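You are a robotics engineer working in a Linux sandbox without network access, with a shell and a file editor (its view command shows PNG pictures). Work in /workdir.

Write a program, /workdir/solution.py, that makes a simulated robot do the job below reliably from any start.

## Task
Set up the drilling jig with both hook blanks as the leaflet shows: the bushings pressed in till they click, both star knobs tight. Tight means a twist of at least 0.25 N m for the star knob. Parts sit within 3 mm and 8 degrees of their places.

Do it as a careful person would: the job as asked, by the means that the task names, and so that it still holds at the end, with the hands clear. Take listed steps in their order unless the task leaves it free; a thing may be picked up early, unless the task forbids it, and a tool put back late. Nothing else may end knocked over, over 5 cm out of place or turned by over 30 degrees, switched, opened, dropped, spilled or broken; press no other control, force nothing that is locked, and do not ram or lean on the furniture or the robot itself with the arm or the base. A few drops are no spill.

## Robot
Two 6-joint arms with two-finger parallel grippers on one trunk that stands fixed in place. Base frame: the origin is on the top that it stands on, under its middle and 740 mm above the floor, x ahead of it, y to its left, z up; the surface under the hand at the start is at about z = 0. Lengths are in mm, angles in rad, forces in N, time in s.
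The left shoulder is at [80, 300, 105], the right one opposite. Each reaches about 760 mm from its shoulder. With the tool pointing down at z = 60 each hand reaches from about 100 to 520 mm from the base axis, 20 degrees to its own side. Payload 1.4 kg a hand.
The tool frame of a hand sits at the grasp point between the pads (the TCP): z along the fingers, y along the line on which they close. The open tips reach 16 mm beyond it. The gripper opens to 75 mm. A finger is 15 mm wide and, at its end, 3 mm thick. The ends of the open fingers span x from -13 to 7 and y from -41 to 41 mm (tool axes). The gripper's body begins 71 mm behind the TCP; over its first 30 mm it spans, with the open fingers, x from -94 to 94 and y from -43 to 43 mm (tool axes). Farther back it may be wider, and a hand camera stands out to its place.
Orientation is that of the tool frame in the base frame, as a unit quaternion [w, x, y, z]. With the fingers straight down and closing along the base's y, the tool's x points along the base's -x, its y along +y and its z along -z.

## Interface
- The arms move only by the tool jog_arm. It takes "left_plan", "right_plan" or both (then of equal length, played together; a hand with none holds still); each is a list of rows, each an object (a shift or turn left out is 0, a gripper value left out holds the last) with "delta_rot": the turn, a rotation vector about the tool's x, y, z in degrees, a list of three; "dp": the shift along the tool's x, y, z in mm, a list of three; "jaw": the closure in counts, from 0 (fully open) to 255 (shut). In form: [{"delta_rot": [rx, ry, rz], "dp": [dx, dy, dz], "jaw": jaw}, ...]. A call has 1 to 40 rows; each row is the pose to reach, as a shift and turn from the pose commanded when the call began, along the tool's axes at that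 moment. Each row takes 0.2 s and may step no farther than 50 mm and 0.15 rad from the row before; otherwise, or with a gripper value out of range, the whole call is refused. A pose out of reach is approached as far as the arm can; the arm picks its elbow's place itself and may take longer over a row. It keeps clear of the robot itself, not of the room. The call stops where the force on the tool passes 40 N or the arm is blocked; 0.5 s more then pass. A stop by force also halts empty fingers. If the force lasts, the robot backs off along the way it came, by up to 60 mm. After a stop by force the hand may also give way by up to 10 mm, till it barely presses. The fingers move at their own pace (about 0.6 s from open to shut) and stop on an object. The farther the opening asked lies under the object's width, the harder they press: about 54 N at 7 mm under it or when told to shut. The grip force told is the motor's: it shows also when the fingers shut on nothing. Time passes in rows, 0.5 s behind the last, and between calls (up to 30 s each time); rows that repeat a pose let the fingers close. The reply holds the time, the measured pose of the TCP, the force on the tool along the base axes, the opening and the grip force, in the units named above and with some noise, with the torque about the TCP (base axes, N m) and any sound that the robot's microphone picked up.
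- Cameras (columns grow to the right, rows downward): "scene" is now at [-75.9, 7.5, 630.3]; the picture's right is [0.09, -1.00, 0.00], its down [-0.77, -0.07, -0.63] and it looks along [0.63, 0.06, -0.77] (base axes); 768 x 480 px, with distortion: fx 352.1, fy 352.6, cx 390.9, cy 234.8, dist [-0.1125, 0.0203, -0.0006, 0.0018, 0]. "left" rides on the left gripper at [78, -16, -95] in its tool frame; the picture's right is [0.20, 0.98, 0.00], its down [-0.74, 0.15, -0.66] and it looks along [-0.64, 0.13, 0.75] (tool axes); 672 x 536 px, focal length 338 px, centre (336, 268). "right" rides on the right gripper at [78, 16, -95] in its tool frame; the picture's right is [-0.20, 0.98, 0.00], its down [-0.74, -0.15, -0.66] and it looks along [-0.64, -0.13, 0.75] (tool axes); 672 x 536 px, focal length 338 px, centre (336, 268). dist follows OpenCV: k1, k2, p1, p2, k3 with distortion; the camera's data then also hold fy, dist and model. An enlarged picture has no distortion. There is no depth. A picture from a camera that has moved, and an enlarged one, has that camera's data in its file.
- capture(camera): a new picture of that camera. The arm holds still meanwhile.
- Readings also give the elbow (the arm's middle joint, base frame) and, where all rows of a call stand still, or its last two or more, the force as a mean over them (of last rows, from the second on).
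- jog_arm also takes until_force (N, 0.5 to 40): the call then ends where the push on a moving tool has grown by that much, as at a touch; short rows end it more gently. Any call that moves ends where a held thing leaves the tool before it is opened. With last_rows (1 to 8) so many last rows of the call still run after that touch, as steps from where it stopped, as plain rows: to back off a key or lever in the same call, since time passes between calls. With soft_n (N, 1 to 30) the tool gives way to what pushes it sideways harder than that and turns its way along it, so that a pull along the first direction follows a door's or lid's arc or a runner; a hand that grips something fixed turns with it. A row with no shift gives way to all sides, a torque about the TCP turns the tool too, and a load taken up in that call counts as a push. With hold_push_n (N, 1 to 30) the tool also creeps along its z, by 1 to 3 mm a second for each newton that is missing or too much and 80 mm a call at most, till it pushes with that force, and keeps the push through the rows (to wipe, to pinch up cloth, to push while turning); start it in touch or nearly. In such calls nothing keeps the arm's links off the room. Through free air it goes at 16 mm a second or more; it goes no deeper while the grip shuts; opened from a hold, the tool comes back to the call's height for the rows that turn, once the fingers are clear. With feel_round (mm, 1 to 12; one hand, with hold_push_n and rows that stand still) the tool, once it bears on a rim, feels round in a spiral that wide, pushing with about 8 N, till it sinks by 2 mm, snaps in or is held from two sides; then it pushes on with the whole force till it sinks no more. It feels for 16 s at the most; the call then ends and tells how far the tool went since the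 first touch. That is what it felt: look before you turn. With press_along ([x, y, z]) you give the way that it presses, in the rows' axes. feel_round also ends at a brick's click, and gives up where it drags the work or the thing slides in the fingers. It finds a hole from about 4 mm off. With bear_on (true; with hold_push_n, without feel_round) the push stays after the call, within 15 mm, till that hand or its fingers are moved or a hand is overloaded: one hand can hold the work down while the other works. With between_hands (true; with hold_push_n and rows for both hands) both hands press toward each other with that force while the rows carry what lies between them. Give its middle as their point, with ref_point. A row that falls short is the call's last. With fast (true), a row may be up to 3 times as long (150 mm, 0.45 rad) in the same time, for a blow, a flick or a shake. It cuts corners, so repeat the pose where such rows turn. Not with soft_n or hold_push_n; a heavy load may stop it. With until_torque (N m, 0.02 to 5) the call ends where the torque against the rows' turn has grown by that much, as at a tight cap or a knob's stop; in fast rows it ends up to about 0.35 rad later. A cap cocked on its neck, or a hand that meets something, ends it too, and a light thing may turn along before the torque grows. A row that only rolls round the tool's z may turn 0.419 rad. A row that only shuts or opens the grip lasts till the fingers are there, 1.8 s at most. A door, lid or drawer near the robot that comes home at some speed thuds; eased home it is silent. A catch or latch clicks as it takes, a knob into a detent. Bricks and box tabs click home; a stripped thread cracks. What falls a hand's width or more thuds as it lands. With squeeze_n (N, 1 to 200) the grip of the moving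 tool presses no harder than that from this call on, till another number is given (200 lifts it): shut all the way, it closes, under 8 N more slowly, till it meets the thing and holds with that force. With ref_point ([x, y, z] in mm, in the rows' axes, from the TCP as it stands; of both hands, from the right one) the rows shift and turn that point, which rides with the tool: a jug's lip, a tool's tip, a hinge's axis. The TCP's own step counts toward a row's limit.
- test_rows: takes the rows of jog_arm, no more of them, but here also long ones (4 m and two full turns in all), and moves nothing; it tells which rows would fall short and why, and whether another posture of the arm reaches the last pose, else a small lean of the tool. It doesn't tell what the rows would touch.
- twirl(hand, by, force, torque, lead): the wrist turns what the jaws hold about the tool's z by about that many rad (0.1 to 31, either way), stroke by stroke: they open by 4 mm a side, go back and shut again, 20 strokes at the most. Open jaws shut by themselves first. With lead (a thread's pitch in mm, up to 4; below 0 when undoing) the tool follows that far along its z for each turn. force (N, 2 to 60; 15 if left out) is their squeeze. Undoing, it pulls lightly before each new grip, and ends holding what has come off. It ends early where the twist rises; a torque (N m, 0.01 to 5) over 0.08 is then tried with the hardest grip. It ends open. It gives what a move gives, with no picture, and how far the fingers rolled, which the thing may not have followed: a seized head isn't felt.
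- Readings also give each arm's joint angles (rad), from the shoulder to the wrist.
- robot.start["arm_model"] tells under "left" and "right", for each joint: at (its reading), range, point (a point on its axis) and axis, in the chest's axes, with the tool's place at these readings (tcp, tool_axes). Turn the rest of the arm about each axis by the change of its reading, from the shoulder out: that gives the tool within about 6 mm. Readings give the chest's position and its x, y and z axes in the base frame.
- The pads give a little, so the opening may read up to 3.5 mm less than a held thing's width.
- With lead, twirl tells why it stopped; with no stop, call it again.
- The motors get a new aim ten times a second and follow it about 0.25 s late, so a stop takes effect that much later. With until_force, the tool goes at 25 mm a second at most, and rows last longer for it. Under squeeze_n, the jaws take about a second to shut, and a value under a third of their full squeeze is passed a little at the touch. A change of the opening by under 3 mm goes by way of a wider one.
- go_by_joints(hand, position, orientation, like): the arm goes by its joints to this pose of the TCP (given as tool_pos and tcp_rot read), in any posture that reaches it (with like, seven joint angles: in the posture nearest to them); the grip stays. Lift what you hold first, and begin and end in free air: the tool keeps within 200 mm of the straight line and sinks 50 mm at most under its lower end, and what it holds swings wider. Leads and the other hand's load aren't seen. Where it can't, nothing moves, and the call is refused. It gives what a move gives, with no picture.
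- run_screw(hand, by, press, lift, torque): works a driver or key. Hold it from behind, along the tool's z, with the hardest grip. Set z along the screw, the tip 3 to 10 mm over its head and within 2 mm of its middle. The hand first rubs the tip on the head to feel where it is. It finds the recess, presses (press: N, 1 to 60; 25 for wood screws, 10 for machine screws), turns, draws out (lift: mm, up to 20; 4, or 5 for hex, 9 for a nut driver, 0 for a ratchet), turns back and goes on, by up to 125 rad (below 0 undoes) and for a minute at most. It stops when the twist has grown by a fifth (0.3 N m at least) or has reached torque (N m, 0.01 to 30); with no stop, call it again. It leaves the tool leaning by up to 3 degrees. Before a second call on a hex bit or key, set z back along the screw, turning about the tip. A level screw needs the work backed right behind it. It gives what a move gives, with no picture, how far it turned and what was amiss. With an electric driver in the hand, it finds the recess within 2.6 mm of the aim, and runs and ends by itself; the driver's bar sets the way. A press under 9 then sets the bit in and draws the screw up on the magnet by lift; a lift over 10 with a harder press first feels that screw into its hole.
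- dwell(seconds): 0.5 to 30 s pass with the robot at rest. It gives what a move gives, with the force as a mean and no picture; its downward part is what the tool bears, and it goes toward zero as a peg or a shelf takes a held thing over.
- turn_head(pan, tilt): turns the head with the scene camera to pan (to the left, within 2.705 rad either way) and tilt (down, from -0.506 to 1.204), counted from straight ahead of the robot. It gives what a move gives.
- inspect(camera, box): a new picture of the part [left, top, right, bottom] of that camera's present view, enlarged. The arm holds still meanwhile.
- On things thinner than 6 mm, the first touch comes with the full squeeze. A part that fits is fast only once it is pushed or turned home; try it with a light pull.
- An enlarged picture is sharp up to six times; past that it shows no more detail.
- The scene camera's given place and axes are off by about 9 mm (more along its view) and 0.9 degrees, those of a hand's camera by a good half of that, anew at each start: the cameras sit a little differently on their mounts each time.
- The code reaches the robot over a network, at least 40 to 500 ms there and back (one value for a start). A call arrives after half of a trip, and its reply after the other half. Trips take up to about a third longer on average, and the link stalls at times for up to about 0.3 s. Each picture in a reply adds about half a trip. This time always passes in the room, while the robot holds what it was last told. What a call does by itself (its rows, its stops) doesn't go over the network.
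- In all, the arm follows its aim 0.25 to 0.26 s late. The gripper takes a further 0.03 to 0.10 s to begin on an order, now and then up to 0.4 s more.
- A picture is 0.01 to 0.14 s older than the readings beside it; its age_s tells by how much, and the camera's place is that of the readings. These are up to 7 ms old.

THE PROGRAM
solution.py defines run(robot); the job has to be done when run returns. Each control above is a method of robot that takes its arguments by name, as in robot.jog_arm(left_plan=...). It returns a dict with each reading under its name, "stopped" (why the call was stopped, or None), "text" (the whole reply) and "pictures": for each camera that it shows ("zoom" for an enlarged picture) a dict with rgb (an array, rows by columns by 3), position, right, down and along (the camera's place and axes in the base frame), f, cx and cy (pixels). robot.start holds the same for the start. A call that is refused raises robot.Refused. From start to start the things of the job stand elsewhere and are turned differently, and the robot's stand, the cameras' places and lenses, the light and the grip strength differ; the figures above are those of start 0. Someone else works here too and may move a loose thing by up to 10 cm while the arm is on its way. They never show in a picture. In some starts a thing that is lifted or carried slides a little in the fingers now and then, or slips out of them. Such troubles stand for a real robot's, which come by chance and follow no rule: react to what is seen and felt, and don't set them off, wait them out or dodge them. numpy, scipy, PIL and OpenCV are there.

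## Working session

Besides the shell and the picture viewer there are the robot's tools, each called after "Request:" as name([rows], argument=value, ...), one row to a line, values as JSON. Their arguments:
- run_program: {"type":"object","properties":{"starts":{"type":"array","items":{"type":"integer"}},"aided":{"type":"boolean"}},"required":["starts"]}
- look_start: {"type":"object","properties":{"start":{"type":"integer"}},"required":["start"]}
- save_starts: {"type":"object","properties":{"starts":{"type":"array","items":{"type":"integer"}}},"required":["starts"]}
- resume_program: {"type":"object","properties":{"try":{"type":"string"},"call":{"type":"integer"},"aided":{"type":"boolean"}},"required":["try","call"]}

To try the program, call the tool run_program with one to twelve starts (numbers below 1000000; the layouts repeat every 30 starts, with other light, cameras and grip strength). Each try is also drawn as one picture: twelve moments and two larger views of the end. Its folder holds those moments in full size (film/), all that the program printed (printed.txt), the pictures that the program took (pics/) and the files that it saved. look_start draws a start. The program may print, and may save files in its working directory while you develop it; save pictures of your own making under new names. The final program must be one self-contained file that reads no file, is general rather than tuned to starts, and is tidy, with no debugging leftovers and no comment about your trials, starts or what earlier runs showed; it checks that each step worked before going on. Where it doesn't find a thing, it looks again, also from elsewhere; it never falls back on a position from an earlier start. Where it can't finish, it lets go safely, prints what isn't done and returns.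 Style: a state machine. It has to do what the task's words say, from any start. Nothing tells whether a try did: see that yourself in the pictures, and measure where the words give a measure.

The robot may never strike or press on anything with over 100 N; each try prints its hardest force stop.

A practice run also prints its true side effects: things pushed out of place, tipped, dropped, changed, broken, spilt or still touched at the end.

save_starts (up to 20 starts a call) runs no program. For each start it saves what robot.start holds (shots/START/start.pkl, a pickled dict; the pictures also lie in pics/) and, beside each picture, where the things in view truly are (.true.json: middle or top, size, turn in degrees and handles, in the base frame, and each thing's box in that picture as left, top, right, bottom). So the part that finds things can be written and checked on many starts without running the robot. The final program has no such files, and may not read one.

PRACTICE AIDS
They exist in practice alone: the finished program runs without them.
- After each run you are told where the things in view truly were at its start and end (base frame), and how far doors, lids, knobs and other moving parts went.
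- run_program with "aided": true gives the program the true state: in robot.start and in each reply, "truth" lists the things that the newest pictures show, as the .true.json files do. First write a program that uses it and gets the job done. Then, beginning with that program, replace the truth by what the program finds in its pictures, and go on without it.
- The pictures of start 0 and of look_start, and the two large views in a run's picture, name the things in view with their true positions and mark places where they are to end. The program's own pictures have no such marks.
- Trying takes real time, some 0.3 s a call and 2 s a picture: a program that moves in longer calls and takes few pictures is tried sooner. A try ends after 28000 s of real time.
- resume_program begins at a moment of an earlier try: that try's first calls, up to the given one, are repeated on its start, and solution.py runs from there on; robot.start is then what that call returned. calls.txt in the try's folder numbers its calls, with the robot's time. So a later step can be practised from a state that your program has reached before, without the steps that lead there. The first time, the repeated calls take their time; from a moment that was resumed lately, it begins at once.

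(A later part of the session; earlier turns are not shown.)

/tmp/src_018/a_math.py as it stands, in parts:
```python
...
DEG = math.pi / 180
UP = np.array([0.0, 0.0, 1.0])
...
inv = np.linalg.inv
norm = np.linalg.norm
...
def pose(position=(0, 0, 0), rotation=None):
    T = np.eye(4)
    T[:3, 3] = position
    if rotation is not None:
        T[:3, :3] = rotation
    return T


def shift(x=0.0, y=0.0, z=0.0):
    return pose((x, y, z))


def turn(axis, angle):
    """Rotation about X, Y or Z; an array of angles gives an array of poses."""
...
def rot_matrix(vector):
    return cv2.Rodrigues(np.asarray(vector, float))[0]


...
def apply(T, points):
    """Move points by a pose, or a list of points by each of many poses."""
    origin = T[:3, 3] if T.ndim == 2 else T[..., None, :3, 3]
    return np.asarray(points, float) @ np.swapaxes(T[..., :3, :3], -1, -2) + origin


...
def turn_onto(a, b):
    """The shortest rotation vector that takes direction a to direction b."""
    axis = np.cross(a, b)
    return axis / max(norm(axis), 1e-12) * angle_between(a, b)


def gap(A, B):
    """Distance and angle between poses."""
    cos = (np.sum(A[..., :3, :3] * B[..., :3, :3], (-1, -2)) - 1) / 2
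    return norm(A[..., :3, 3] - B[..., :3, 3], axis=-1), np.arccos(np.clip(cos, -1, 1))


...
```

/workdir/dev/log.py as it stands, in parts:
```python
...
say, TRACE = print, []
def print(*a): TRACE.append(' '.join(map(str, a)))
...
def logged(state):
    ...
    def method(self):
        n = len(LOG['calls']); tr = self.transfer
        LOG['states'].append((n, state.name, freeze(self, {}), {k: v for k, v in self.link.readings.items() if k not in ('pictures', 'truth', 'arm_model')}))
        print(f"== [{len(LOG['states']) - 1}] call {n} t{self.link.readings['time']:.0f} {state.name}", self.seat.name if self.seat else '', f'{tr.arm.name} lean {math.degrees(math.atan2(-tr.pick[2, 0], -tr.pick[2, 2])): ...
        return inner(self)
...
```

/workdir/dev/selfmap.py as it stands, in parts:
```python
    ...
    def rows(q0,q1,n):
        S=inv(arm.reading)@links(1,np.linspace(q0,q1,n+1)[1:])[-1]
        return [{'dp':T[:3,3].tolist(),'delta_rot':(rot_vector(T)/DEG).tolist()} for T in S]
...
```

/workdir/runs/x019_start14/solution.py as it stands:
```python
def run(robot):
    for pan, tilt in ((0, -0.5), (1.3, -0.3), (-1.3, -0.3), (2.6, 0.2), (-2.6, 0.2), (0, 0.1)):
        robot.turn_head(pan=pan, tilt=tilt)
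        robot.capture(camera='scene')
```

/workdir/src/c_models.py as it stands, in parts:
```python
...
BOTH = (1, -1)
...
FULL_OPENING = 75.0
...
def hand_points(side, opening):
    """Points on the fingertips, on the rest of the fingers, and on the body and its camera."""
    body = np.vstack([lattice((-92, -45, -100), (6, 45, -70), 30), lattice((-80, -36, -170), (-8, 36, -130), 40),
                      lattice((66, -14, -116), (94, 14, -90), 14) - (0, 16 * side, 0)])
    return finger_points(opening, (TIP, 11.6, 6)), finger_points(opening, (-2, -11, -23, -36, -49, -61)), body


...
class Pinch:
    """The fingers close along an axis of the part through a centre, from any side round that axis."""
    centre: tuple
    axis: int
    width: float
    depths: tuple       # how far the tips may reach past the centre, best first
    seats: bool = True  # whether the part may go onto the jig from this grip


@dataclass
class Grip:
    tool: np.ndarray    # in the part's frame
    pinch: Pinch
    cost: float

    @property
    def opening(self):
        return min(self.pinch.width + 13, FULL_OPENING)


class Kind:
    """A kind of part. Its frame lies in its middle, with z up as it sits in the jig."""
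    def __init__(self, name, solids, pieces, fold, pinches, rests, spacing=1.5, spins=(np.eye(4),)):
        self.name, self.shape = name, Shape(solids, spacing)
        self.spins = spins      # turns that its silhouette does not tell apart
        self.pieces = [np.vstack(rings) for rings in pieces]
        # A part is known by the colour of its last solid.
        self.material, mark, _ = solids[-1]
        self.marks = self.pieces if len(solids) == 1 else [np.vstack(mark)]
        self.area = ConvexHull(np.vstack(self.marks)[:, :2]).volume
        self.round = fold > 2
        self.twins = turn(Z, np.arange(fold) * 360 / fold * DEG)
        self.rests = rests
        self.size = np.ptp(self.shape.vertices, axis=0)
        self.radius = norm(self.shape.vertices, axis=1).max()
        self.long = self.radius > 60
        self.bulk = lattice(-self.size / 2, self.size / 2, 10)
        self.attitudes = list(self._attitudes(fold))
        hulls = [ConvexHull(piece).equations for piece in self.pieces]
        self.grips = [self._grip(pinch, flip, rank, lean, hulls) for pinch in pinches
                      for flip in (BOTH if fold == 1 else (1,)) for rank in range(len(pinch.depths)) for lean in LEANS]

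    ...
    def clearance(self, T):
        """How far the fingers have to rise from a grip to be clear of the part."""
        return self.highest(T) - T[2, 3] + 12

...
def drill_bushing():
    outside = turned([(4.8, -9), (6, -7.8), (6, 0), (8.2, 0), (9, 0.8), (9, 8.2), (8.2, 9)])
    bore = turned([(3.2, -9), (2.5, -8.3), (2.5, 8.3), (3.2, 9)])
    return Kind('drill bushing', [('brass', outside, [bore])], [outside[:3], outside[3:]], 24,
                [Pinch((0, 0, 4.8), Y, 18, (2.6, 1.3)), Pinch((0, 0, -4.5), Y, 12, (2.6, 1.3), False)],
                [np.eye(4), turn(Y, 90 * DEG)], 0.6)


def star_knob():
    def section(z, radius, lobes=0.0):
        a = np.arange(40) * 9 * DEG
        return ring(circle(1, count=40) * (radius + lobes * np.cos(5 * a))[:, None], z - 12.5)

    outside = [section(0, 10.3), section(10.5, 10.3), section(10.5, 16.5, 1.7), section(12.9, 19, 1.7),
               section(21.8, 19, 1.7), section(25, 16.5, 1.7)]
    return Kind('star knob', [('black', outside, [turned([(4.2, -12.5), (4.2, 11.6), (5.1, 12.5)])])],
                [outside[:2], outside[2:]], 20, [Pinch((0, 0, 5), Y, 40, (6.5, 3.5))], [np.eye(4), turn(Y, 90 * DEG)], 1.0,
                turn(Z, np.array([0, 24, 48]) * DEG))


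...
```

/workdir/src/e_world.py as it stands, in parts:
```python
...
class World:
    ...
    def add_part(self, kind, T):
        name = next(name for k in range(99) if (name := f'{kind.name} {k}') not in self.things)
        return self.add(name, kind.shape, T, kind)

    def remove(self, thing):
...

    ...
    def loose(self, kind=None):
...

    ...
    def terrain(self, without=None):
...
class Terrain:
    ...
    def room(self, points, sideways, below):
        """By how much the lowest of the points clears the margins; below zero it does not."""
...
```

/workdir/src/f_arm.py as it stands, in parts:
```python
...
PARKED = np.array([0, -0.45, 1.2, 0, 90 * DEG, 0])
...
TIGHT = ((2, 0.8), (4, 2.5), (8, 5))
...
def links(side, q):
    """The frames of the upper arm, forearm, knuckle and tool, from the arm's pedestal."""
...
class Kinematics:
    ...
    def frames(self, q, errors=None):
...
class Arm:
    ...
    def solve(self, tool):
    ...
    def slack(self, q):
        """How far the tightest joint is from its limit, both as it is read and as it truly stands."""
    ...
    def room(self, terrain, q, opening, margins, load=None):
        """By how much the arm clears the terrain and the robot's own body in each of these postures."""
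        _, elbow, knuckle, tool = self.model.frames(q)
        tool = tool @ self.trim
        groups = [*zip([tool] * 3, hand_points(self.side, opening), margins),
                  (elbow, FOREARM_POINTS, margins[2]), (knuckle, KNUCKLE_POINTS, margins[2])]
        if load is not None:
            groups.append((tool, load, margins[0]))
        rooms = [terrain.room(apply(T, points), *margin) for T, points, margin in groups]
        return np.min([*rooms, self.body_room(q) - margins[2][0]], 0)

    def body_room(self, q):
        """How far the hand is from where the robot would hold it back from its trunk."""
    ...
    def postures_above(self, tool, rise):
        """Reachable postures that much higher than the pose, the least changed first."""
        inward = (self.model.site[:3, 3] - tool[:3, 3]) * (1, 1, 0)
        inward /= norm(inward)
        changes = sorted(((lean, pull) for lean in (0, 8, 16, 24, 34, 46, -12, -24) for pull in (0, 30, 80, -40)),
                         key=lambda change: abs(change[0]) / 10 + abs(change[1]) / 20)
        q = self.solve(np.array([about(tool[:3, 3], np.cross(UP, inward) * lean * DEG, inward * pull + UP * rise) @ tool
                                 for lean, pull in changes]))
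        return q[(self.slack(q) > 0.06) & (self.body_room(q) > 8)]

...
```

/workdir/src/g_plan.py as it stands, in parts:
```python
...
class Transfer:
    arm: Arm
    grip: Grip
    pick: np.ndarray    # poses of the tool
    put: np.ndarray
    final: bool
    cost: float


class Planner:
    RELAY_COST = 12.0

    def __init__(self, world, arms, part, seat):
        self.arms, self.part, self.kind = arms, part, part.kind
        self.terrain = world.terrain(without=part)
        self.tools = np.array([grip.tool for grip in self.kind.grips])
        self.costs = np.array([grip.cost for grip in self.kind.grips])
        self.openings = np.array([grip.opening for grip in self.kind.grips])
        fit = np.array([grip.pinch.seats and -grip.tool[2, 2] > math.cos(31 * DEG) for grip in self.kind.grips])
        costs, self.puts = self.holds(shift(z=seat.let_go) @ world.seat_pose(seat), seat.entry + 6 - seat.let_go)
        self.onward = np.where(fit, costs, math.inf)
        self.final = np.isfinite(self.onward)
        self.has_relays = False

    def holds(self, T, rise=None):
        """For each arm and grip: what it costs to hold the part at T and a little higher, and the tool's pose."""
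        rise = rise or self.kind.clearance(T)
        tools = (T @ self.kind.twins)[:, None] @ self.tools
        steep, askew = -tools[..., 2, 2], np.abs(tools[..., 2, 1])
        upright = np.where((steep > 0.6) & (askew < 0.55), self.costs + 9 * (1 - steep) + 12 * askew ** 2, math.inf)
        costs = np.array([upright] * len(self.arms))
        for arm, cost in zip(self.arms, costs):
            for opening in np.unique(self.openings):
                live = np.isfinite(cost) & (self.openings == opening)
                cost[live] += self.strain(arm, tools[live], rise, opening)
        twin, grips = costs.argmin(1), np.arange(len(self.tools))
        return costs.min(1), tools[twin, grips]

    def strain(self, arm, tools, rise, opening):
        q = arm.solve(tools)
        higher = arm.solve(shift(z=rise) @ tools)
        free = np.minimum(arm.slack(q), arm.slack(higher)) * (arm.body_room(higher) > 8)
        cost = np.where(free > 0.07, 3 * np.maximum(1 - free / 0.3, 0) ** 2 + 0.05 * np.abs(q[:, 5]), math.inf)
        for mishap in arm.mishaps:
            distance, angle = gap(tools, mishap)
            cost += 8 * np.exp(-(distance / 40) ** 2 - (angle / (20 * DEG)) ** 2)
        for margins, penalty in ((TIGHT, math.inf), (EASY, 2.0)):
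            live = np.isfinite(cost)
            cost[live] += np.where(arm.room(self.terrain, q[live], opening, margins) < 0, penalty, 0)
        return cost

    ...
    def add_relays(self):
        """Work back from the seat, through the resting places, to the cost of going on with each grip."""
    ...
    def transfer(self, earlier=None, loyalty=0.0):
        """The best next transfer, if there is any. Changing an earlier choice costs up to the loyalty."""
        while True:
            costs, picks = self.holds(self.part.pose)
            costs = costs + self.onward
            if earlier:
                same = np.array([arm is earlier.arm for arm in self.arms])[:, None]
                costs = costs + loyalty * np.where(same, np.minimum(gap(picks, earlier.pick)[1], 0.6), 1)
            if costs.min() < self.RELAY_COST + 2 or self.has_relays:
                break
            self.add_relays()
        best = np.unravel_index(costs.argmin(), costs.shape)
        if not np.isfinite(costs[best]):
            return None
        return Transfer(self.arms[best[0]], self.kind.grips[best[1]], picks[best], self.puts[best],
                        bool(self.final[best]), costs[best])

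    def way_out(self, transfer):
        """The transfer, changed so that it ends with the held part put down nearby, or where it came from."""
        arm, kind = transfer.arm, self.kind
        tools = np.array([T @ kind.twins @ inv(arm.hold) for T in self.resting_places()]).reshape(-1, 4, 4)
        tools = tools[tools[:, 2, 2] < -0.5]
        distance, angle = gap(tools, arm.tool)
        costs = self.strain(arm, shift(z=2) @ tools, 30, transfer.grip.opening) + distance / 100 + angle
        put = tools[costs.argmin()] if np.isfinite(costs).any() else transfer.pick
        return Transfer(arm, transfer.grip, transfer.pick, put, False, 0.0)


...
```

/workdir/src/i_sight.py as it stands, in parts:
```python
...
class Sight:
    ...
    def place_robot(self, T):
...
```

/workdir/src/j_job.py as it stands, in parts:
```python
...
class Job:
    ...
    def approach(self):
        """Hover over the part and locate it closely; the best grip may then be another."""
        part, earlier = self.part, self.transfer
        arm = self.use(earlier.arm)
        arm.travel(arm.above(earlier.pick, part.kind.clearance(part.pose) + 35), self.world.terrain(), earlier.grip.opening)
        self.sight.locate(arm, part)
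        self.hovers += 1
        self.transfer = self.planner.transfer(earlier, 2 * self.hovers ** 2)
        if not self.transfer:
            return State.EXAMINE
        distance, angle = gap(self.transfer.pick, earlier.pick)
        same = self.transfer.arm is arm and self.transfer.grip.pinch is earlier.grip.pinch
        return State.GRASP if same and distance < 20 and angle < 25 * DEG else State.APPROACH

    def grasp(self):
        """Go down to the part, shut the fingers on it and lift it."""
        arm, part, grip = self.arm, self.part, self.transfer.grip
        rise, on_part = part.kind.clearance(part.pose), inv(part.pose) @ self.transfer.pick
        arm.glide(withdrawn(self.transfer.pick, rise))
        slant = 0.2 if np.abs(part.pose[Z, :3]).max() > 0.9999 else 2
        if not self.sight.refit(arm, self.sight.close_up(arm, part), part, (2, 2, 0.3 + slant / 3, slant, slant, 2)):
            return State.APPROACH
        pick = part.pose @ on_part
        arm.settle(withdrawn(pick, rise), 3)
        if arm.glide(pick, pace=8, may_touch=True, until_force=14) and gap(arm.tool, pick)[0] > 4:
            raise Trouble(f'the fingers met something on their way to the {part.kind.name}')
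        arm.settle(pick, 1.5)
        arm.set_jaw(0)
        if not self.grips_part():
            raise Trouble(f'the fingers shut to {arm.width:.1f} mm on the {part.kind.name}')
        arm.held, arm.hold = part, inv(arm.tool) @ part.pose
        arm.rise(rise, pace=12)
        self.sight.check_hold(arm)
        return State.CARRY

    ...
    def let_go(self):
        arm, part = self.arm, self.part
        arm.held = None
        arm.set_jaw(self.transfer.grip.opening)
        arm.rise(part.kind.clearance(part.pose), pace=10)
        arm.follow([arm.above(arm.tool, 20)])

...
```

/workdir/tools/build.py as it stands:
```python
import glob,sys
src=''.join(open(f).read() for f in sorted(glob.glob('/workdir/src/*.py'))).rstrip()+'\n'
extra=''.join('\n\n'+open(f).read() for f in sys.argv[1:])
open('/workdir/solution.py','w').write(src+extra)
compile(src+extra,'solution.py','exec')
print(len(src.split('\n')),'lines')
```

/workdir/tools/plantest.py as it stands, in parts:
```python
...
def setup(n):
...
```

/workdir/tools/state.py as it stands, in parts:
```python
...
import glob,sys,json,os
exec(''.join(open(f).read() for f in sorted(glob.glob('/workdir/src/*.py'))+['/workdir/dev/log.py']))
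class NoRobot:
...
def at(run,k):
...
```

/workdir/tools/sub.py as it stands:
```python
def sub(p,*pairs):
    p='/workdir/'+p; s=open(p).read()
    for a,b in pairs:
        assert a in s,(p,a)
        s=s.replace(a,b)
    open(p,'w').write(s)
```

```bash
cd /workdir && python - <<'E'
exec(open('tools/sub.py').read())
sub('src/c_models.py',
("""    cost: float

    @property
    def opening(self):
        return min(self.pinch.width + 13, FULL_OPENING)

""","""    cost: float

"""),
("""[Pinch((0, 0, 5), Y, 40, (6.5, 3.5))], [np.eye(4), turn(Y, 90 * DEG)], 1.0,
                turn(Z, np.array([0, 24, 48]) * DEG))""","""[Pinch((0, 0, 5), Y, 40, (6.5, 3.5)), Pinch((0, 0, 0), Z, 25, (6, 2), False)],
                [np.eye(4), turn(Y, 90 * DEG)], 1.0, turn(Z, np.array([0, 24, 48]) * DEG))"""),
("""    seats: bool = True  # whether the part may go onto the jig from this grip
""","""    seats: bool = True  # whether the part may go onto the jig from this grip

    def opening(self, skew=0.0):
        return min(self.width + 13 + 35 * abs(skew), FULL_OPENING)
"""))
sub('src/g_plan.py',
("""    final: bool
    cost: float

""","""    final: bool
    skew: float         # by how much the shutting fingers have to turn the part square

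    @property
    def opening(self):
        return self.grip.pinch.opening(self.skew)

"""),
("""    RELAY_COST = 12.0
""","""    RELAY_COST = 12.0
    SKEWS = np.array([0, 15, -15, 30, -30]) * DEG
"""),
("""        self.openings = np.array([grip.opening for grip in self.kind.grips])
""",""),
("""    def holds(self, T, rise=None):""","""    def holds(self, T, rise=None, skew=0.0):"""),
("""        tools = (T @ self.kind.twins)[:, None] @ self.tools
""","""        tools = (T @ self.kind.twins)[:, None] @ (self.tools @ turn(Z, skew))
        openings = np.array([grip.pinch.opening(skew) for grip in self.kind.grips])
"""),
("""            for opening in np.unique(self.openings):
                live = np.isfinite(cost) & (self.openings == opening)""","""            for opening in np.unique(openings):
                live = np.isfinite(cost) & (openings == opening)"""),
("""        while True:
            costs, picks = self.holds(self.part.pose)
            costs = costs + self.onward
            if earlier:
                same = np.array([arm is earlier.arm for arm in self.arms])[:, None]
                costs = costs + loyalty * np.where(same, np.minimum(gap(picks, earlier.pick)[1], 0.6), 1)
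            if costs.min() < self.RELAY_COST + 2 or self.has_relays:
                break
            self.add_relays()
        best = np.unravel_index(costs.argmin(), costs.shape)
        if not np.isfinite(costs[best]):
            return None
        return Transfer(self.arms[best[0]], self.kind.grips[best[1]], picks[best], self.puts[best],
                        bool(self.final[best]), costs[best])
""","""        costs, picks = map(np.array, zip(*(self.holds(self.part.pose, skew=skew) for skew in self.SKEWS)))
        costs += 55 * np.abs(self.SKEWS)[:, None, None]
        if earlier:
            same = np.array([arm is earlier.arm for arm in self.arms])[:, None]
            costs += loyalty * np.where(same, np.minimum(gap(picks, earlier.pick)[1], 0.6), 1)
        if (costs + self.onward).min() > self.RELAY_COST + 2 and not self.has_relays:
            self.add_relays()
        costs += self.onward
        if not np.isfinite(costs).any():
            return None
        skew, arm, grip = best = np.unravel_index(costs.argmin(), costs.shape)
        return Transfer(self.arms[arm], self.kind.grips[grip], picks[best], self.puts[arm, grip],
                        bool(self.final[arm, grip]), self.SKEWS[skew])
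"""),
("30, transfer.grip.opening) + distance","30, transfer.opening) + distance"),
("return Transfer(arm, transfer.grip, transfer.pick, put, False, 0.0)","return Transfer(arm, transfer.grip, transfer.pick, put, False, transfer.skew)"))
sub('src/j_job.py',("earlier.grip.opening","earlier.opening"),("self.transfer.grip.opening","self.transfer.opening"),
("arm.held, arm.hold = part, inv(arm.tool) @ part.pose","arm.held, arm.hold = part, turn(Z, self.transfer.skew) @ inv(arm.tool) @ part.pose"),
("""        same = self.transfer.arm is arm and self.transfer.grip.pinch is earlier.grip.pinch
""","""        same = self.transfer.arm is arm and self.transfer.opening == earlier.opening
"""))
sub('dev/log.py',("cost {tr.cost:.1f} final","skew {tr.skew / DEG:.0f} pinch {tr.grip.pinch.centre} {tr.grip.pinch.axis} final"))
E
grep -n "opening" src/j_job.py tools/plantest.py | head -20
cat > /tmp/t.py <<'E'
exec(open('/workdir/tools/state.py').read())
def show(job,part,seat):
    t=time.time(); P=Planner(job.world,job.arms,part,seat); tr=P.transfer()
    say(part.name,f'{time.time()-t:.1f}s',None if not tr else (tr.arm.name,'skew',round(tr.skew/DEG),'final',tr.final,'pinch',tr.grip.pinch,'pick',tr.pick[:3,3],'z',tr.pick[:3,2],'y',tr.pick[:3,1],'put',tr.put[:3,3],tr.put[:3,2])); return P
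job=at('018_start14',66); old=[a.model.site.copy() for a in job.arms]; job.sight.place_robot(shift(-258,102))
for a,o in zip(job.arms,old): a.model.errors[:3]+=(o-a.model.site)[:3,3]; say(a.model.errors[:3])
for p in job.world.loose(KNOB): job.world.remove(p)
z=np.array([-.98,-.1,-.15]); z/=norm(z)
part=job.world.add_part(KNOB,pose((-137.6,-265.2,21.5),rot_matrix(turn_onto(UP,z)))); P=show(job,part,job.world.seats[-1])
arm=job.arms[1]; rows=[]
for skew in P.SKEWS:
  tools=((part.pose@KNOB.twins)[:,None]@(P.tools@turn(Z,skew))); steep=-tools[...,2,2]; askew=np.abs(tools[...,2,1])
  for tw,g in np.argwhere((steep>.6)&(askew<.55)&np.isfinite(P.costs)):
    T=tools[tw,g]; q=arm.solve(T); hi=arm.solve(shift(z=KNOB.clearance(part.pose))@T)
    if arm.slack(q)>0 and arm.body_room(q)>-3:
        _,elbow,knuckle,tool=arm.model.frames(q); tool=tool@arm.trim
        rs=[P.terrain.room(apply(tool,p),*m) for p,m in zip(hand_points(arm.side,KNOB.grips[g].pinch.opening(skew)),TIGHT)]
        rows.append((min(*rs,arm.body_room(q)-8),f'skew {skew/DEG:.0f} {tw} {g} ax{KNOB.grips[g].pinch.axis} z {T[:3,2]} x {T[:3,0]} onward {P.onward[1,g]:.1f} slack {arm.slack(q):.2f} {arm.slack(hi):.2f} body {arm.body_room(q):.0f} {arm.body_room(hi):.0f} rooms {np.round(rs,1)}'))
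for r in sorted(rows,reverse=True)[:25]: say(r[1])
E
OMP_NUM_THREADS=1 python /tmp/t.py
```

```text
src/j_job.py:128:        arm.travel(arm.above(earlier.pick, part.kind.clearance(part.pose) + 35), self.world.terrain(), earlier.opening)
src/j_job.py:135:        same = self.transfer.arm is arm and self.transfer.opening == earlier.opening
src/j_job.py:326:        arm.set_jaw(self.transfer.opening)
[7.03 1.49 0.81]
[ 6.32 -3.68 -1.16]
star knob 1 4.4s ('right', 'skew', 30, 'final', False, 'pinch', Pinch(centre=(0, 0, 5), axis=1, width=40, depths=(6.5, 3.5), seats=True), 'pick', array([-135.99, -269.06,   30.86]), 'z', array([-0.52,  0.27, -0.81]), 'y', array([0.29, 0.95, 0.13]), 'put', array([ 100.  , -277.61,   41.62]), array([ 0.  ,  0.61, -0.79]))
skew 30 19 65 ax1 z [-0.52  0.27 -0.81] x [-0.8   0.16  0.57] onward 32.8 slack 0.28 0.14 body 10 10 rooms [ 8.8  1.9 12.9]
skew 30 19 64 ax1 z [-0.41  0.31 -0.86] x [-0.86  0.2   0.48] onward 31.6 slack 0.30 0.15 body 8 9 rooms [ 8.2  2.3 28.8]
skew 30 19 17 ax1 z [-0.52  0.27 -0.81] x [-0.8   0.16  0.57] onward 32.1 slack 0.30 0.15 body 8 8 rooms [ 6.4 -0.6 10.5]
skew 30 19 16 ax1 z [-0.41  0.31 -0.86] x [-0.86  0.2   0.48] onward 30.9 slack 0.32 0.17 body 6 7 rooms [ 5.7 -0.3 26.2]
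skew 15 19 65 ax1 z [-0.52  0.27 -0.81] x [-0.85 -0.09  0.52] onward 32.8 slack 0.27 0.13 body 6 7 rooms [-2.5 -1.7 11.3]
skew 30 19 66 ax1 z [-0.63  0.22 -0.75] x [-0.74  0.14  0.66] onward 34.8 slack 0.26 0.12 body 11 11 rooms [ 6.7 -3.9  1.9]
skew 15 19 64 ax1 z [-0.41  0.31 -0.86] x [-0.91 -0.05  0.41] onward 31.6 slack 0.29 0.14 body 4 6 rooms [-1.8  0.1 23.9]
skew 15 19 17 ax1 z [-0.52  0.27 -0.81] x [-0.85 -0.09  0.52] onward 32.1 slack 0.29 0.14 body 4 5 rooms [-5.  -4.2  8.9]
skew 15 19 16 ax1 z [-0.41  0.31 -0.86] x [-0.91 -0.05  0.41] onward 30.9 slack 0.30 0.15 body 2 4 rooms [-4.3 -2.5 21.3]
skew 30 19 18 ax1 z [-0.63  0.22 -0.75] x [-0.74  0.14  0.66] onward 34.1 slack 0.27 0.13 body 9 9 rooms [ 4.4 -6.1 -4.2]
skew 15 19 66 ax1 z [-0.63  0.22 -0.75] x [-0.78 -0.12  0.62] onward 34.8 slack 0.25 0.11 body 7 8 rooms [-3.3 -6.3 -1.7]
skew 15 19 63 ax1 z [-0.29  0.35 -0.89] x [-0.95 -0.01  0.3 ] onward 30.8 slack 0.30 0.15 body 1 4 rooms [-1.1  1.8 35.6]
skew 0 19 66 ax1 z [-0.63  0.22 -0.75] x [-0.76 -0.37  0.53] onward 34.8 slack 0.24 0.10 body 3 3 rooms [-6.9 -5.7 -0.7]
skew 0 19 65 ax1 z [-0.52  0.27 -0.81] x [-0.84 -0.33  0.43] onward 32.8 slack 0.26 0.11 body 1 2 rooms [-6.  -2.7 13.9]
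skew 15 19 15 ax1 z [-0.29  0.35 -0.89] x [-0.95 -0.01  0.3 ] onward 30.2 slack 0.31 0.16 body -0 2 rooms [-3.8 -0.9 32.9]
skew 15 19 18 ax1 z [-0.63  0.22 -0.75] x [-0.78 -0.12  0.62] onward 34.1 slack 0.27 0.12 body 5 6 rooms [-5.6 -8.5 -4. ]
skew 0 19 17 ax1 z [-0.52  0.27 -0.81] x [-0.84 -0.33  0.43] onward 32.1 slack 0.27 0.12 body -1 0 rooms [-8.4 -5.1 11.4]
skew 0 0 67 ax1 z [-0.7  -0.01 -0.72] x [-0.71 -0.15  0.69] onward 36.8 slack 0.28 0.13 body 1 2 rooms [ 0.6 -8.4 -8.9]
skew 0 0 66 ax1 z [-0.6   0.01 -0.8 ] x [-0.79 -0.15  0.59] onward 34.8 slack 0.31 0.16 body -1 -0 rooms [1.6 3.6 7.2]
skew 0 19 18 ax1 z [-0.63  0.22 -0.75] x [-0.76 -0.37  0.53] onward 34.1 slack 0.25 0.11 body 1 1 rooms [-9.2 -7.9 -3. ]
skew 0 19 64 ax1 z [-0.41  0.31 -0.86] x [-0.9  -0.29  0.32] onward 31.6 slack 0.27 0.12 body -1 1 rooms [-5.   0.3 28. ]
skew 15 19 62 ax1 z [-0.16  0.38 -0.91] x [-0.98  0.04  0.19] onward 30.4 slack 0.31 0.16 body -2 2 rooms [-0.5  3.3 46.3]
skew 0 0 18 ax1 z [-0.6   0.01 -0.8 ] x [-0.79 -0.15  0.59] onward 34.1 slack 0.32 0.17 body -3 -2 rooms [-0.9  1.2  4.8]
skew 0 19 16 ax1 z [-0.41  0.31 -0.86] x [-0.9  -0.29  0.32] onward 30.9 slack 0.29 0.13 body -3 -1 rooms [-7.6 -2.3 25.4]
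skew 0 0 19 ax1 z [-0.7  -0.01 -0.72] x [-0.71 -0.15  0.69] onward 36.1 slack 0.29 0.14 body -1 -0 rooms [ -1.  -10.5 -11. ]
```

```bash
cd /workdir && python - <<'E'
exec(open('tools/sub.py').read())
sub('src/f_arm.py',("self.body_room(q) - margins[2][0]]","self.body_room(q) - margins[0][0]]"),("(self.body_room(q) > 8)]","(self.body_room(q) > 4)]"))
sub('src/g_plan.py',("""        free = np.minimum(arm.slack(q), arm.slack(higher)) * (arm.body_room(higher) > 8)
        cost = np.where(free > 0.07, 3 * np.maximum(1 - free / 0.3, 0) ** 2 + 0.05 * np.abs(q[:, 5]), math.inf)
""","""        free, clear = (np.minimum(measure(q), measure(higher)) for measure in (arm.slack, arm.body_room))
        cost = 3 * np.maximum(1 - free / 0.3, 0) ** 2 + 2 * np.maximum(12 - clear, 0) + 0.05 * np.abs(q[:, 5])
        cost[(free < 0.07) | (clear < 3)] = math.inf
"""))
E
sed -i 's/if arm.slack(q)>0 and arm.body_room(q)>-3:/if KNOB.grips[g].pinch.axis==2 and tw==0:/' /tmp/t.py; OMP_NUM_THREADS=1 python /tmp/t.py | head -12
```

```text
[7.03 1.49 0.81]
[ 6.32 -3.68 -1.16]
star knob 1 4.6s ('right', 'skew', 30, 'final', False, 'pinch', Pinch(centre=(0, 0, 5), axis=1, width=40, depths=(6.5, 3.5), seats=True), 'pick', array([-135.99, -269.06,   30.86]), 'z', array([-0.52,  0.27, -0.81]), 'y', array([0.29, 0.95, 0.13]), 'put', array([-197.39,  -55.  ,   30.62]), array([-0.61,  0.  , -0.79]))
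skew 30 0 174 ax2 z [ 0.02  0.78 -0.62] x [-0.34 -0.58 -0.74] onward 33.1 slack -0.55 -0.55 body -17 -10 rooms [-3.7  4.7 12.5]
skew 30 0 126 ax2 z [ 0.02  0.78 -0.62] x [-0.34 -0.58 -0.74] onward 32.5 slack -0.55 -0.55 body -20 -13 rooms [-6.2  2.2 10. ]
skew 15 0 174 ax2 z [ 0.02  0.78 -0.62] x [-0.08 -0.62 -0.78] onward 33.1 slack -0.85 -0.85 body -23 -15 rooms [ 2.5 11.4  8.3]
skew 30 0 175 ax2 z [ 0.04  0.69 -0.72] x [-0.34 -0.67 -0.66] onward 33.0 slack -0.50 -0.50 body -25 -15 rooms [-2.   8.2 29.4]
skew 15 0 126 ax2 z [ 0.02  0.78 -0.62] x [-0.08 -0.62 -0.78] onward 32.5 slack -0.84 -0.84 body -26 -18 rooms [0.  8.9 5.8]
skew 30 0 127 ax2 z [ 0.04  0.69 -0.72] x [-0.34 -0.67 -0.66] onward 32.4 slack -0.49 -0.49 body -27 -19 rooms [-4.9  5.3 26.5]
skew 0 0 174 ax2 z [ 0.02  0.78 -0.62] x [ 0.18 -0.62 -0.77] onward 33.1 slack -1.05 -1.05 body -27 -19 rooms [ 6.8 15.9  4.9]
skew -15 0 174 ax2 z [ 0.02  0.78 -0.62] x [ 0.43 -0.57 -0.7 ] onward 33.1 slack -0.75 -0.75 body -30 -22 rooms [ 6.3 14.   5.2]
skew -30 0 174 ax2 z [ 0.02  0.78 -0.62] x [ 0.65 -0.48 -0.59] onward 33.1 slack -0.46 -0.46 body -30 -23 rooms [ 0.2  7.9 10.7]
```

```bash
cd /workdir && python - <<'E'
exec(open('tools/sub.py').read())
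sub('src/c_models.py',("for flip in (BOTH if fold == 1 else (1,)) for rank","for flip in (BOTH if fold == 1 or pinch.axis == Z else (1,))\n                      for rank"))
E
OMP_NUM_THREADS=1 python /tmp/t.py | head -12
```

```text
[7.03 1.49 0.81]
[ 6.32 -3.68 -1.16]
star knob 1 6.4s ('right', 'skew', 0, 'final', False, 'pinch', Pinch(centre=(0, 0, 0), axis=2, width=25, depths=(6, 2), seats=False), 'pick', array([-138.21, -274.65,   31.81]), 'z', array([ 0.04,  0.67, -0.74]), 'y', array([0.98, 0.1 , 0.15]), 'put', array([ 100. , -275. ,   45.7]), array([-0., -0., -1.]))
skew 0 0 257 ax2 z [ 0.04  0.69 -0.72] x [-0.18  0.71  0.68] onward 32.9 slack 0.25 0.11 body 12 13 rooms [8.3 6.6 7.7]
skew -30 0 256 ax2 z [ 0.06  0.59 -0.8 ] x [-0.64  0.64  0.43] onward 33.0 slack 0.28 0.14 body 11 13 rooms [ 4.7  8.9 25.8]
skew -15 0 257 ax2 z [ 0.04  0.69 -0.72] x [-0.43  0.66  0.62] onward 32.9 slack 0.24 0.11 body 15 15 rooms [8.4 3.  5.8]
skew -30 0 257 ax2 z [ 0.04  0.69 -0.72] x [-0.64  0.57  0.51] onward 32.9 slack 0.23 0.10 body 15 16 rooms [3.1 2.8 8.7]
skew -15 0 256 ax2 z [ 0.06  0.59 -0.8 ] x [-0.42  0.74  0.52] onward 33.0 slack 0.29 0.14 body 11 12 rooms [ 9.6 12.6 22.7]
skew 0 0 209 ax2 z [ 0.04  0.69 -0.72] x [-0.18  0.71  0.68] onward 32.3 slack 0.27 0.13 body 10 10 rooms [5.5 3.7 4.9]
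skew 15 0 257 ax2 z [ 0.04  0.69 -0.72] x [0.08 0.71 0.69] onward 32.9 slack 0.25 0.11 body 9 9 rooms [ 4.6  4.4 11.7]
skew -15 0 208 ax2 z [ 0.06  0.59 -0.8 ] x [-0.42  0.74  0.52] onward 32.4 slack 0.31 0.16 body 9 9 rooms [ 6.4  9.4 19.5]
skew 0 0 256 ax2 z [ 0.06  0.59 -0.8 ] x [-0.17  0.8   0.58] onward 33.0 slack 0.30 0.15 body 9 9 rooms [ 9.  11.8 23.8]
```

```bash
cd /workdir && python - <<'E'
exec(open('tools/sub.py').read())
sub('src/c_models.py',("""[Pinch((0, 0, 4.8), Y, 18, (2.6, 1.3)), Pinch((0, 0, -4.5), Y, 12, (2.6, 1.3), False)],
                [np.eye(4), turn(Y, 90 * DEG)], 0.6)""","""pinches, [np.eye(4), turn(Y, 90 * DEG)], 0.6)"""),
("""    return Kind('drill bushing', [('brass', outside, [bore])], [outside[:3], outside[3:]], 24,
                pinches,""","""    pinches = [Pinch((0, 0, 4.8), Y, 18, (2.6, 1.3)), Pinch((0, 0, -4.5), Y, 12, (2.6, 1.3), False), Pinch((0, 0, 0), Z, 18, (2,), False)]
    return Kind('drill bushing', [('brass', outside, [bore])], [outside[:3], outside[3:]], 24,
                pinches,"""))
E
cat tools/plantest.py
```

```text
exec(open('/workdir/tools/fake.py').read().split("if __name__")[0])
def setup(n):
    r=Fake(n); link=Link(r); arms=[Arm(link,'left',1),Arm(link,'right',-1)]
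    for a in arms: a.model.site=r.B@a.stand
    return r,arms
def lean(T): return math.degrees(math.acos(np.clip(-T[2,2],-1,1)))
def chain(r,arms,part,seat):
    out=[]; T0=part.pose
    for k in range(5):
        P=Planner(r.w,arms,part,seat); t=P.transfer()
        if not t: out.append('NONE'); break
        out.append(f'{t.arm.name[0]} w{t.grip.pinch.width} c{t.cost:.1f} lean {lean(t.pick):.0f}>{lean(t.put):.0f}')
        if t.final: break
        part.pose=t.put@inv(t.grip.tool)
        part.pose=t.put@inv(t.pick)@part.pose if False else part.pose; r.settle(part); out[-1]+=f' at {part.pose[:2,3].round()} t{math.degrees(math.acos(np.clip(part.pose[2,2],-1,1))):.0f}'
    part.pose=T0; return out
if __name__=='__main__':
  for n in map(int,sys.argv[1:]):
    r,arms=setup(n); w=r.w
    for seat in w.seats:
        parts=w.loose(seat.kind)
        if not parts: say(n,seat.name,'no part'); continue
        part=max(parts,key=lambda p:p.pose[1,3]); t=time.time(); c=chain(r,arms,part,seat)
        if len(c)>1 or 'NONE' in c or float(c[0].split()[2][1:])>3: say(n,seat.name,part.pose[:3,3].round(),f't{math.degrees(math.acos(np.clip(part.pose[2,2],-1,1))):.0f}',c,f'{time.time()-t:.1f}s')
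        part.pose=w.seat_pose(seat); seat.part=part
```

```bash
cd /workdir && python - <<'E'
exec(open('tools/sub.py').read())
sub('tools/plantest.py',("c{t.cost:.1f}","s{t.skew/DEG:.0f}"),(" or float(c[0].split()[2][1:])>3"," or c[0].split()[2]!='s0'"),("part.pose=t.put@inv(t.grip.tool)\n","part.pose=t.put@inv(t.grip.tool)\n"))
E
export OMP_NUM_THREADS=1; (python tools/plantest.py 0 1 2 3 4 5 6 7 8 9 > /tmp/a.txt 2>&1 & python tools/plantest.py 10 11 12 13 14 15 16 17 18 19 > /tmp/b.txt 2>&1; wait); cat /tmp/a.txt /tmp/b.txt
```

```text
2 left blank [-41. 371.   9.] t0 ['l w24 s0 lean 8>8 at [-100.  110.] t0', 'r w24 s0 lean 0>0'] 1.9s
2 right knob [ -43. -374.   20.] t90 ['r w40 s0 lean 23>53 at [-101.   54.] t0', 'r w40 s0 lean 0>0'] 6.9s
3 right blank [-152.  194.    9.] t0 ['l w24 s0 lean 23>23 at [-200.  165.] t0', 'l w24 s0 lean 8>8'] 2.1s
5 left blank [-150.  298.   20.] t0 ['l w24 s0 lean 0>0 at [-200.  165.] t0', 'r w24 s0 lean 8>8'] 2.5s
6 right knob no part
7 left blank [ 42. 368.   9.] t0 ['l w24 s0 lean 0>0 at [-200.  220.] t0', 'r w24 s0 lean 0>0'] 2.3s
9 left bushing [155.   2.  12.] t156 ['l w18 s0 lean 23>45 at [-100.  275.] t90', 'r w18 s0 lean 45>45 at [-100.  -55.] t0', 'l w18 s0 lean 8>8'] 21.4s
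9 left knob [-132. -375.   20.] t90 ['r w40 s0 lean 38>53 at [-100.   -0.] t0', 'l w40 s0 lean 7>8'] 10.8s
10 right knob no part
13 right blank [-154.  242.    9.] t0 ['l w70 s0 lean 23>23 at [-200.  110.] t0', 'r w24 s0 lean 0>0'] 2.1s
14 left blank [-29. 333.  20.] t0 ['l w24 s0 lean 0>0 at [-200.  220.] t0', 'r w24 s0 lean 0>0'] 1.8s
14 left knob [-137. -265.   32.] t99 ['r w40 s0 lean 36>53 at [-101.   54.] t0', 'r w40 s0 lean 0>0'] 6.8s
15 left blank [-29. 282.  20.] t0 ['l w24 s0 lean 0>0 at [-200.  165.] t0', 'l w24 s0 lean 0>0'] 2.0s
16 right blank [153. 337.  20.] t90 ['l w70 s0 lean 8>8 at [-50. 330.] t90', 'l w70 s0 lean 45>45 at [-200.  -55.] t0', 'r w24 s0 lean 0>0'] 12.8s
16 left bushing [161. -50.   9.] t180 ['r w12 s0 lean 22>52 at [-100.   55.] t105', 'l w18 s0 lean 45>45 at [-101.  109.] t0', 'r w18 s0 lean 8>8'] 21.8s
17 right blank [-96. 359.  20.] t0 ['l w24 s0 lean 0>0 at [-200.  110.] t0', 'l w24 s0 lean 8>8'] 2.7s
17 left knob [-154. -330.   12.] t0 ['r w40 s0 lean 8>8 at [-200.  -55.] t0', 'l w40 s0 lean 0>0'] 0.8s
18 right blank [ 36. 325.  20.] t0 ['l w24 s0 lean 0>0 at [-200.  165.] t0', 'r w24 s0 lean 0>0'] 1.8s
19 left knob [ 143. -264.   13.] t0 ['r w40 s0 lean 8>8 at [-200. -165.] t0', 'l w40 s0 lean 0>0'] 0.9s
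```

```bash
cd /workdir && export OMP_NUM_THREADS=1; (timeout 550 python tools/fake.py 0 > /tmp/a.txt 2>&1 & timeout 550 python tools/fake.py 13 0.05 > /tmp/b.txt 2>&1; wait); tail -20 /tmp/a.txt /tmp/b.txt; grep -v '^    #\|^      \|misfit' /tmp/fake0/trace.txt | cut -c1-140 | tail -40
```

```text
== [37] call 164 t233 GRASP right bushing right lean -8 skew 0 pinch (0, 0, 4.8) 1 final True
== [38] call 170 t237 CARRY right bushing 
== [39] call 172 t241 INSERT right bushing 
== [40] call 185 t262 CHECK right bushing 
== [41] call 187 t262 CHOOSE right bushing 
== [42] call 187 t262 PRESS right bushing 
== [43] call 198 t285 CHECK right bushing 
== [44] call 200 t285 CHOOSE right bushing 
== [45] call 200 t285 APPROACH left knob left lean 15 skew 0 pinch (0, 0, 5) 1 final True
== [46] call 203 t288 GRASP left knob left lean 15 skew 0 pinch (0, 0, 5) 1 final True
== [47] call 209 t292 CARRY left knob 
== [48] call 211 t295 INSERT left knob 
== [49] call 223 t316 CHECK left knob 
== [50] call 225 t316 CHOOSE left knob 
== [51] call 225 t316 RUN_DOWN left knob 
 knob left knob 32.2 False counted 71.42 seen [10.15 97.88 71.16]
== [52] call 278 t423 CHOOSE left knob 
== [53] call 278 t423 APPROACH right knob right lean -30 skew 0 pinch (0, 0, 5) 1 final True
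== [54] call 283 t435 GRASP right knob right lean -30 skew 0 pinch (0, 0, 5) 1 final True
== [55] call 289 t439 CARRY right knob 
== [56] call 292 t446 INSERT right knob 
== [57] call 303 t461 CHECK right knob 
== [58] call 305 t461 CHOOSE right knob 
== [59] call 305 t461 RUN_DOWN right knob 
 knob right knob 32.2 False counted 71.46 seen [  9.49 -98.21  70.88]
== [60] call 362 t569 CHOOSE right knob 
== [61] call 362 t569 TIGHTEN  
 knob right knob 4.12 True counted 70.06 seen [  8.59 -98.65  70.54]
== [62] call 379 t603 CHOOSE right knob 
== [63] call 379 t603 TIGHTEN  
 knob left knob 2.95 True counted 70.58 seen [ 9.35 97.64 70.14]
== [64] call 393 t634 CHOOSE left knob 
== [65] call 393 t634 TIGHTEN  
 knob right knob 0.13 True counted 70.51 seen [  9.45 -98.28  70.09]
== [66] call 404 t652 CHOOSE right knob 
== [67] call 404 t652 TIGHTEN  
== [68] call 404 t652 FINISH  
The jig is set up.
left errors [-0.7  -0.66 -0.71] [ 0.05  0.03 -0.09 -0.07 -0.03  0.07  0.01  0.08] mount [ 77.93 -15.79 -94.95]
right errors [ 0.52 -0.69 -1.8 ] [ 0.09 -0.18  0.15  0.09 -0.16  0.21  0.01  0.1 ] mount [ 77.89  15.97 -95.  ]tail: option used in invalid context -- 2
```

```bash
cd /workdir && cat /tmp/a.txt /tmp/b.txt; grep -v '^    #\|^      \|misfit' /tmp/fake13/trace.txt | cut -c1-140 | grep -v "^==.*\(CHOOSE\|CARRY\|CHECK\|GRASP\)" | tail -50; python tools/build.py dev/log.py; python - <<'E'
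exec(open('/workdir/tools/dev.py').read())
print(links(1,PARKED)[-1], [T[:3,3] for T in links(1,PARKED)])
E
```

```text
The jig is set up.
sim 658s real 64s pictures 113 []
grasp: the fingers shut to 75.6 mm on the hook blank / examine: the hook blank is not where it was seen / No hook blank is to be seen. / No hook blank is to be seen. / No hook blank is to be seen. / Not done: the right blank is not in place; the guide bar is not in place; the left bushing is not in place; th
sim 347s real 119s pictures 112 ['right blank', 'guide bar', 'left bushing', 'right bushing', 'left knob', 'right knob']
== [0] call 0 t0 ORIENT  
== [1] call 16 t34 SURVEY  
== [3] call 19 t34 APPROACH nest plate left lean 8 skew 0 pinch (-2, 0, 0) 1 final True
== [6] call 29 t47 INSERT nest plate 
== [9] call 42 t66 APPROACH left blank left lean 0 skew 0 pinch (-6, -8, 4.5) 1 final True
== [12] call 53 t75 INSERT left blank 
== [15] call 67 t95 APPROACH right blank left lean -15 skew -15 pinch (0, -4.5, 0) 0 final False
grasp: the fingers shut to 75.6 mm on the hook blank
== [17] call 74 t101 RECOVER right blank 
== [18] call 76 t103 SURVEY right blank 
== [20] call 81 t108 EXAMINE right blank 
examine: the hook blank is not where it was seen
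== [21] call 84 t112 RECOVER right blank 
== [22] call 85 t112 SURVEY right blank 
== [24] call 89 t117 SEARCH right blank 
No hook blank is to be seen.
== [25] call 132 t189 SURVEY right blank 
== [27] call 136 t194 SEARCH right blank 
No hook blank is to be seen.
== [28] call 179 t266 SURVEY right blank 
== [30] call 183 t270 SEARCH right blank 
No hook blank is to be seen.
== [31] call 227 t343 GIVE_UP right blank 
== [32] call 227 t343 FINISH right blank 
Not done: the right blank is not in place; the guide bar is not in place; the left bushing is not in place; the right bushing is not in plac
left errors [-0.64 -0.67 -0.06] [-0.05  0.02 -0.06  0.1  -0.    0.01  0.04  0.06] mount [ 77.92 -15.82 -94.97]
right errors [ 0.2  -0.54  1.1 ] [ 0.05  0.09  0.14 -0.03  0.34 -0.28  0.07  0.05] mount [ 77.88  15.97 -95.02]
2100 lines
[[  0.73   0.     0.68 224.26]
 [  0.     1.     0.     0.  ]
 [ -0.68   0.     0.73 603.71]
 [  0.     0.     0.     1.  ]] [array([20.,  0.,  0.]), array([-94.83,   0.  , 237.72]), array([ 28.27,   0.  , 457.88]), array([224.26,   0.  , 603.71])]
```

```bash
cd /workdir && cat > /tmp/t.py <<'E'
exec(open('/workdir/tools/plantest.py').read().split("if __name__")[0]+'\n')
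r,arms=setup(13); w=r.w; part=min(w.loose(BLANK),key=lambda p:p.pose[0,3]); say(part.pose, arms[0].model.site[:3,3])
P=Planner(w,arms,part,w.seats[2]); P.add_relays(); K=BLANK; rows=[]
for ai,arm in enumerate(arms[:1]):
 for skew in np.array([0,15,-15,30,-30,45,-45])*DEG:
  tools=((part.pose@K.twins)[:,None]@(P.tools@turn(Z,skew))); steep=-tools[...,2,2]; askew=np.abs(tools[...,2,1])
  for tw,g in np.argwhere((steep>.6)&(askew<.55)&np.isfinite(P.costs)):
    T=tools[tw,g]; q=arm.solve(T); hi=arm.solve(shift(z=K.clearance(part.pose))@T)
    if arm.slack(q)>0 and arm.body_room(q)>-10:
        _,elbow,knuckle,tool=arm.model.frames(q); tool=tool@arm.trim
        rs=[P.terrain.room(apply(tool,p),*m) for p,m in zip(hand_points(arm.side,K.grips[g].pinch.opening(skew)),TIGHT)]
        rows.append((min(*rs,arm.body_room(q)-3),f'skew {skew/DEG:.0f} {g} w{K.grips[g].pinch.width} z {T[:3,2]} x {T[:3,0]} onward {P.onward[ai,g]:.1f} slack {arm.slack(q):.2f} {arm.slack(hi):.2f} body {arm.body_room(q):.0f} {arm.body_room(hi):.0f} rooms {np.round(rs,1)}'))
for wd in('w24','w70'):
  for r_ in [x for x in sorted(rows,reverse=True) if wd in x[1]][:12]: say(r_[1])
E
OMP_NUM_THREADS=1 python /tmp/t.py
```

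```text
Traceback (most recent call last):
  File "/tmp/t.py", line 1, in <module>
    exec(open('/workdir/tools/plantest.py').read().split("if __name__")[0]+'\n')
    ~~~~^^^^^^^^^^^^^^^^^^^^^^^^^^^^^^^^^^^^^^^^^^^^^^^^^^^^^^^^^^^^^^^^^^^^^^^^
  File "<string>", line 1
    exec(open('/workdir/tools/fake.py').read().split("
                                                     ^
SyntaxError: unterminated string literal (detected at line 1)
```

```bash
cd /workdir && sed -i '1s/.*/exec(open("\/workdir\/tools\/plantest.py").read().split("\\nif __name__")[0])/' /tmp/t.py && OMP_NUM_THREADS=1 python /tmp/t.py
```

```text
[[  -0.24    0.97    0.   -154.  ]
 [  -0.97   -0.24    0.    242.  ]
 [   0.      0.      1.      9.4 ]
 [   0.      0.      0.      1.  ]] [-248.  302.  105.]Traceback (most recent call last):
  File "/tmp/t.py", line 3, in <module>
    P=Planner(w,arms,part,w.seats[2]); P.add_relays(); K=BLANK; rows=[]
  File "<string>", line 1179, in __init__
  File "<string>", line 796, in seat_pose
AttributeError: 'NoneType' object has no attribute 'pose'
```

```bash
cd /workdir && sed -i 's/^P=Planner/w.seats[0].part=w.loose(PLATE)[0]; w.seats[0].part.pose=w.seat_pose(w.seats[0]); P=Planner/' /tmp/t.py && OMP_NUM_THREADS=1 python /tmp/t.py
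```

```text
[[  -0.24    0.97    0.   -154.  ]
 [  -0.97   -0.24    0.    242.  ]
 [   0.      0.      1.      9.4 ]
 [   0.      0.      0.      1.  ]] [-248.  302.  105.]
skew 45 283 w24 z [ 0.15  0.59 -0.79] x [-0.82 -0.37 -0.43] onward 15.2 slack 0.25 0.14 body -3 0 rooms [-5.1  3.7 39. ]
skew 0 99 w24 z [ 0.09  0.37 -0.92] x [0.22 0.9  0.38] onward 14.1 slack 0.42 0.32 body -5 -4 rooms [11.1 19.4 52.4]
skew 45 235 w24 z [ 0.15  0.59 -0.79] x [-0.82 -0.37 -0.43] onward 14.6 slack 0.25 0.15 body -4 -0 rooms [-7.8  2.5 37.8]
skew 0 51 w24 z [ 0.09  0.37 -0.92] x [0.22 0.9  0.38] onward 13.5 slack 0.43 0.32 body -5 -5 rooms [ 9.7 18.  49.4]
skew 45 282 w24 z [ 0.17  0.69 -0.71] x [-0.81 -0.31 -0.5 ] onward 16.3 slack 0.19 0.09 body 1 3 rooms [-8.8  0.6 21.3]
skew 45 187 w24 z [ 0.15  0.59 -0.79] x [-0.82 -0.37 -0.43] onward 14.0 slack 0.26 0.16 body -4 -1 rooms [-9.  -1.6 36.6]
skew 45 284 w24 z [ 0.12  0.49 -0.87] x [-0.83 -0.42 -0.35] onward 14.6 slack 0.30 0.20 body -6 -3 rooms [-2.   6.8 56.2]
skew 45 236 w24 z [ 0.12  0.49 -0.87] x [-0.83 -0.42 -0.35] onward 14.0 slack 0.31 0.21 body -7 -3 rooms [-3.3  5.5 54.9]
skew 45 234 w24 z [ 0.17  0.69 -0.71] x [-0.81 -0.31 -0.5 ] onward 15.7 slack 0.20 0.09 body 0 3 rooms [-9.8 -0.5 20.2]
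skew 45 188 w24 z [ 0.12  0.49 -0.87] x [-0.83 -0.42 -0.35] onward 13.4 slack 0.32 0.21 body -7 -4 rooms [-4.6  1.8 53.6]
skew 30 282 w24 z [ 0.17  0.69 -0.71] x [-0.63 -0.47 -0.61] onward 16.3 slack 0.02 0.02 body -7 -4 rooms [-1.8  5.1 15.1]
skew 45 186 w24 z [ 0.17  0.69 -0.71] x [-0.81 -0.31 -0.5 ] onward 15.1 slack 0.20 0.10 body -0 2 rooms [-10.9  -4.9  19.2]
skew -15 433 w70 z [-0.13  0.03 -0.99] x [-0.99 -0.02  0.13] onward 15.8 slack 0.50 0.40 body 9 10 rooms [ 3.8  6.7 57.7]
skew -15 434 w70 z [-0.25  0.06 -0.97] x [-0.97 -0.03  0.25] onward 16.1 slack 0.46 0.36 body 17 18 rooms [ 2.2  2.4 45.7]
skew -15 385 w70 z [-0.13  0.03 -0.99] x [-0.99 -0.02  0.13] onward 15.2 slack 0.51 0.41 body 9 10 rooms [ 1.9  4.7 55.7]
skew -30 433 w70 z [-0.13  0.03 -0.99] x [-0.95 -0.28  0.11] onward 15.8 slack 0.49 0.39 body 4 6 rooms [ 0.3  5.6 59.9]
skew -15 386 w70 z [-0.25  0.06 -0.97] x [-0.97 -0.03  0.25] onward 15.5 slack 0.47 0.37 body 17 17 rooms [ 0.2  0.4 43.8]
skew 0 387 w70 z [-0.37  0.09 -0.92] x [-0.9   0.22  0.38] onward 15.9 slack 0.42 0.33 body 20 26 rooms [ 2.7  0.1 33. ]
skew 0 435 w70 z [-0.37  0.09 -0.92] x [-0.9   0.22  0.38] onward 16.5 slack 0.42 0.32 body 21 27 rooms [-1.1  1.9 34.9]
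skew -30 385 w70 z [-0.13  0.03 -0.99] x [-0.95 -0.28  0.11] onward 15.2 slack 0.50 0.39 body 4 5 rooms [-1.7  3.7 57.9]
skew -15 435 w70 z [-0.37  0.09 -0.92] x [-0.93 -0.04  0.37] onward 16.5 slack 0.41 0.31 body 24 24 rooms [ 0.6 -2.1 31.6]
skew -15 432 w70 z [ 0.  0. -1.] x [-1.   -0.02  0.  ] onward 15.7 slack 0.47 0.43 body 1 3 rooms [ 5.6 19.9 68.4]
skew -15 384 w70 z [ 0.  0. -1.] x [-1.   -0.02  0.  ] onward 15.1 slack 0.47 0.44 body 1 2 rooms [ 3.6 17.9 66.4]
skew 0 388 w70 z [-0.49  0.12 -0.87] x [-0.84  0.21  0.5 ] onward 16.4 slack 0.37 0.27 body 32 32 rooms [ 2.6 -3.1 17.5]
```

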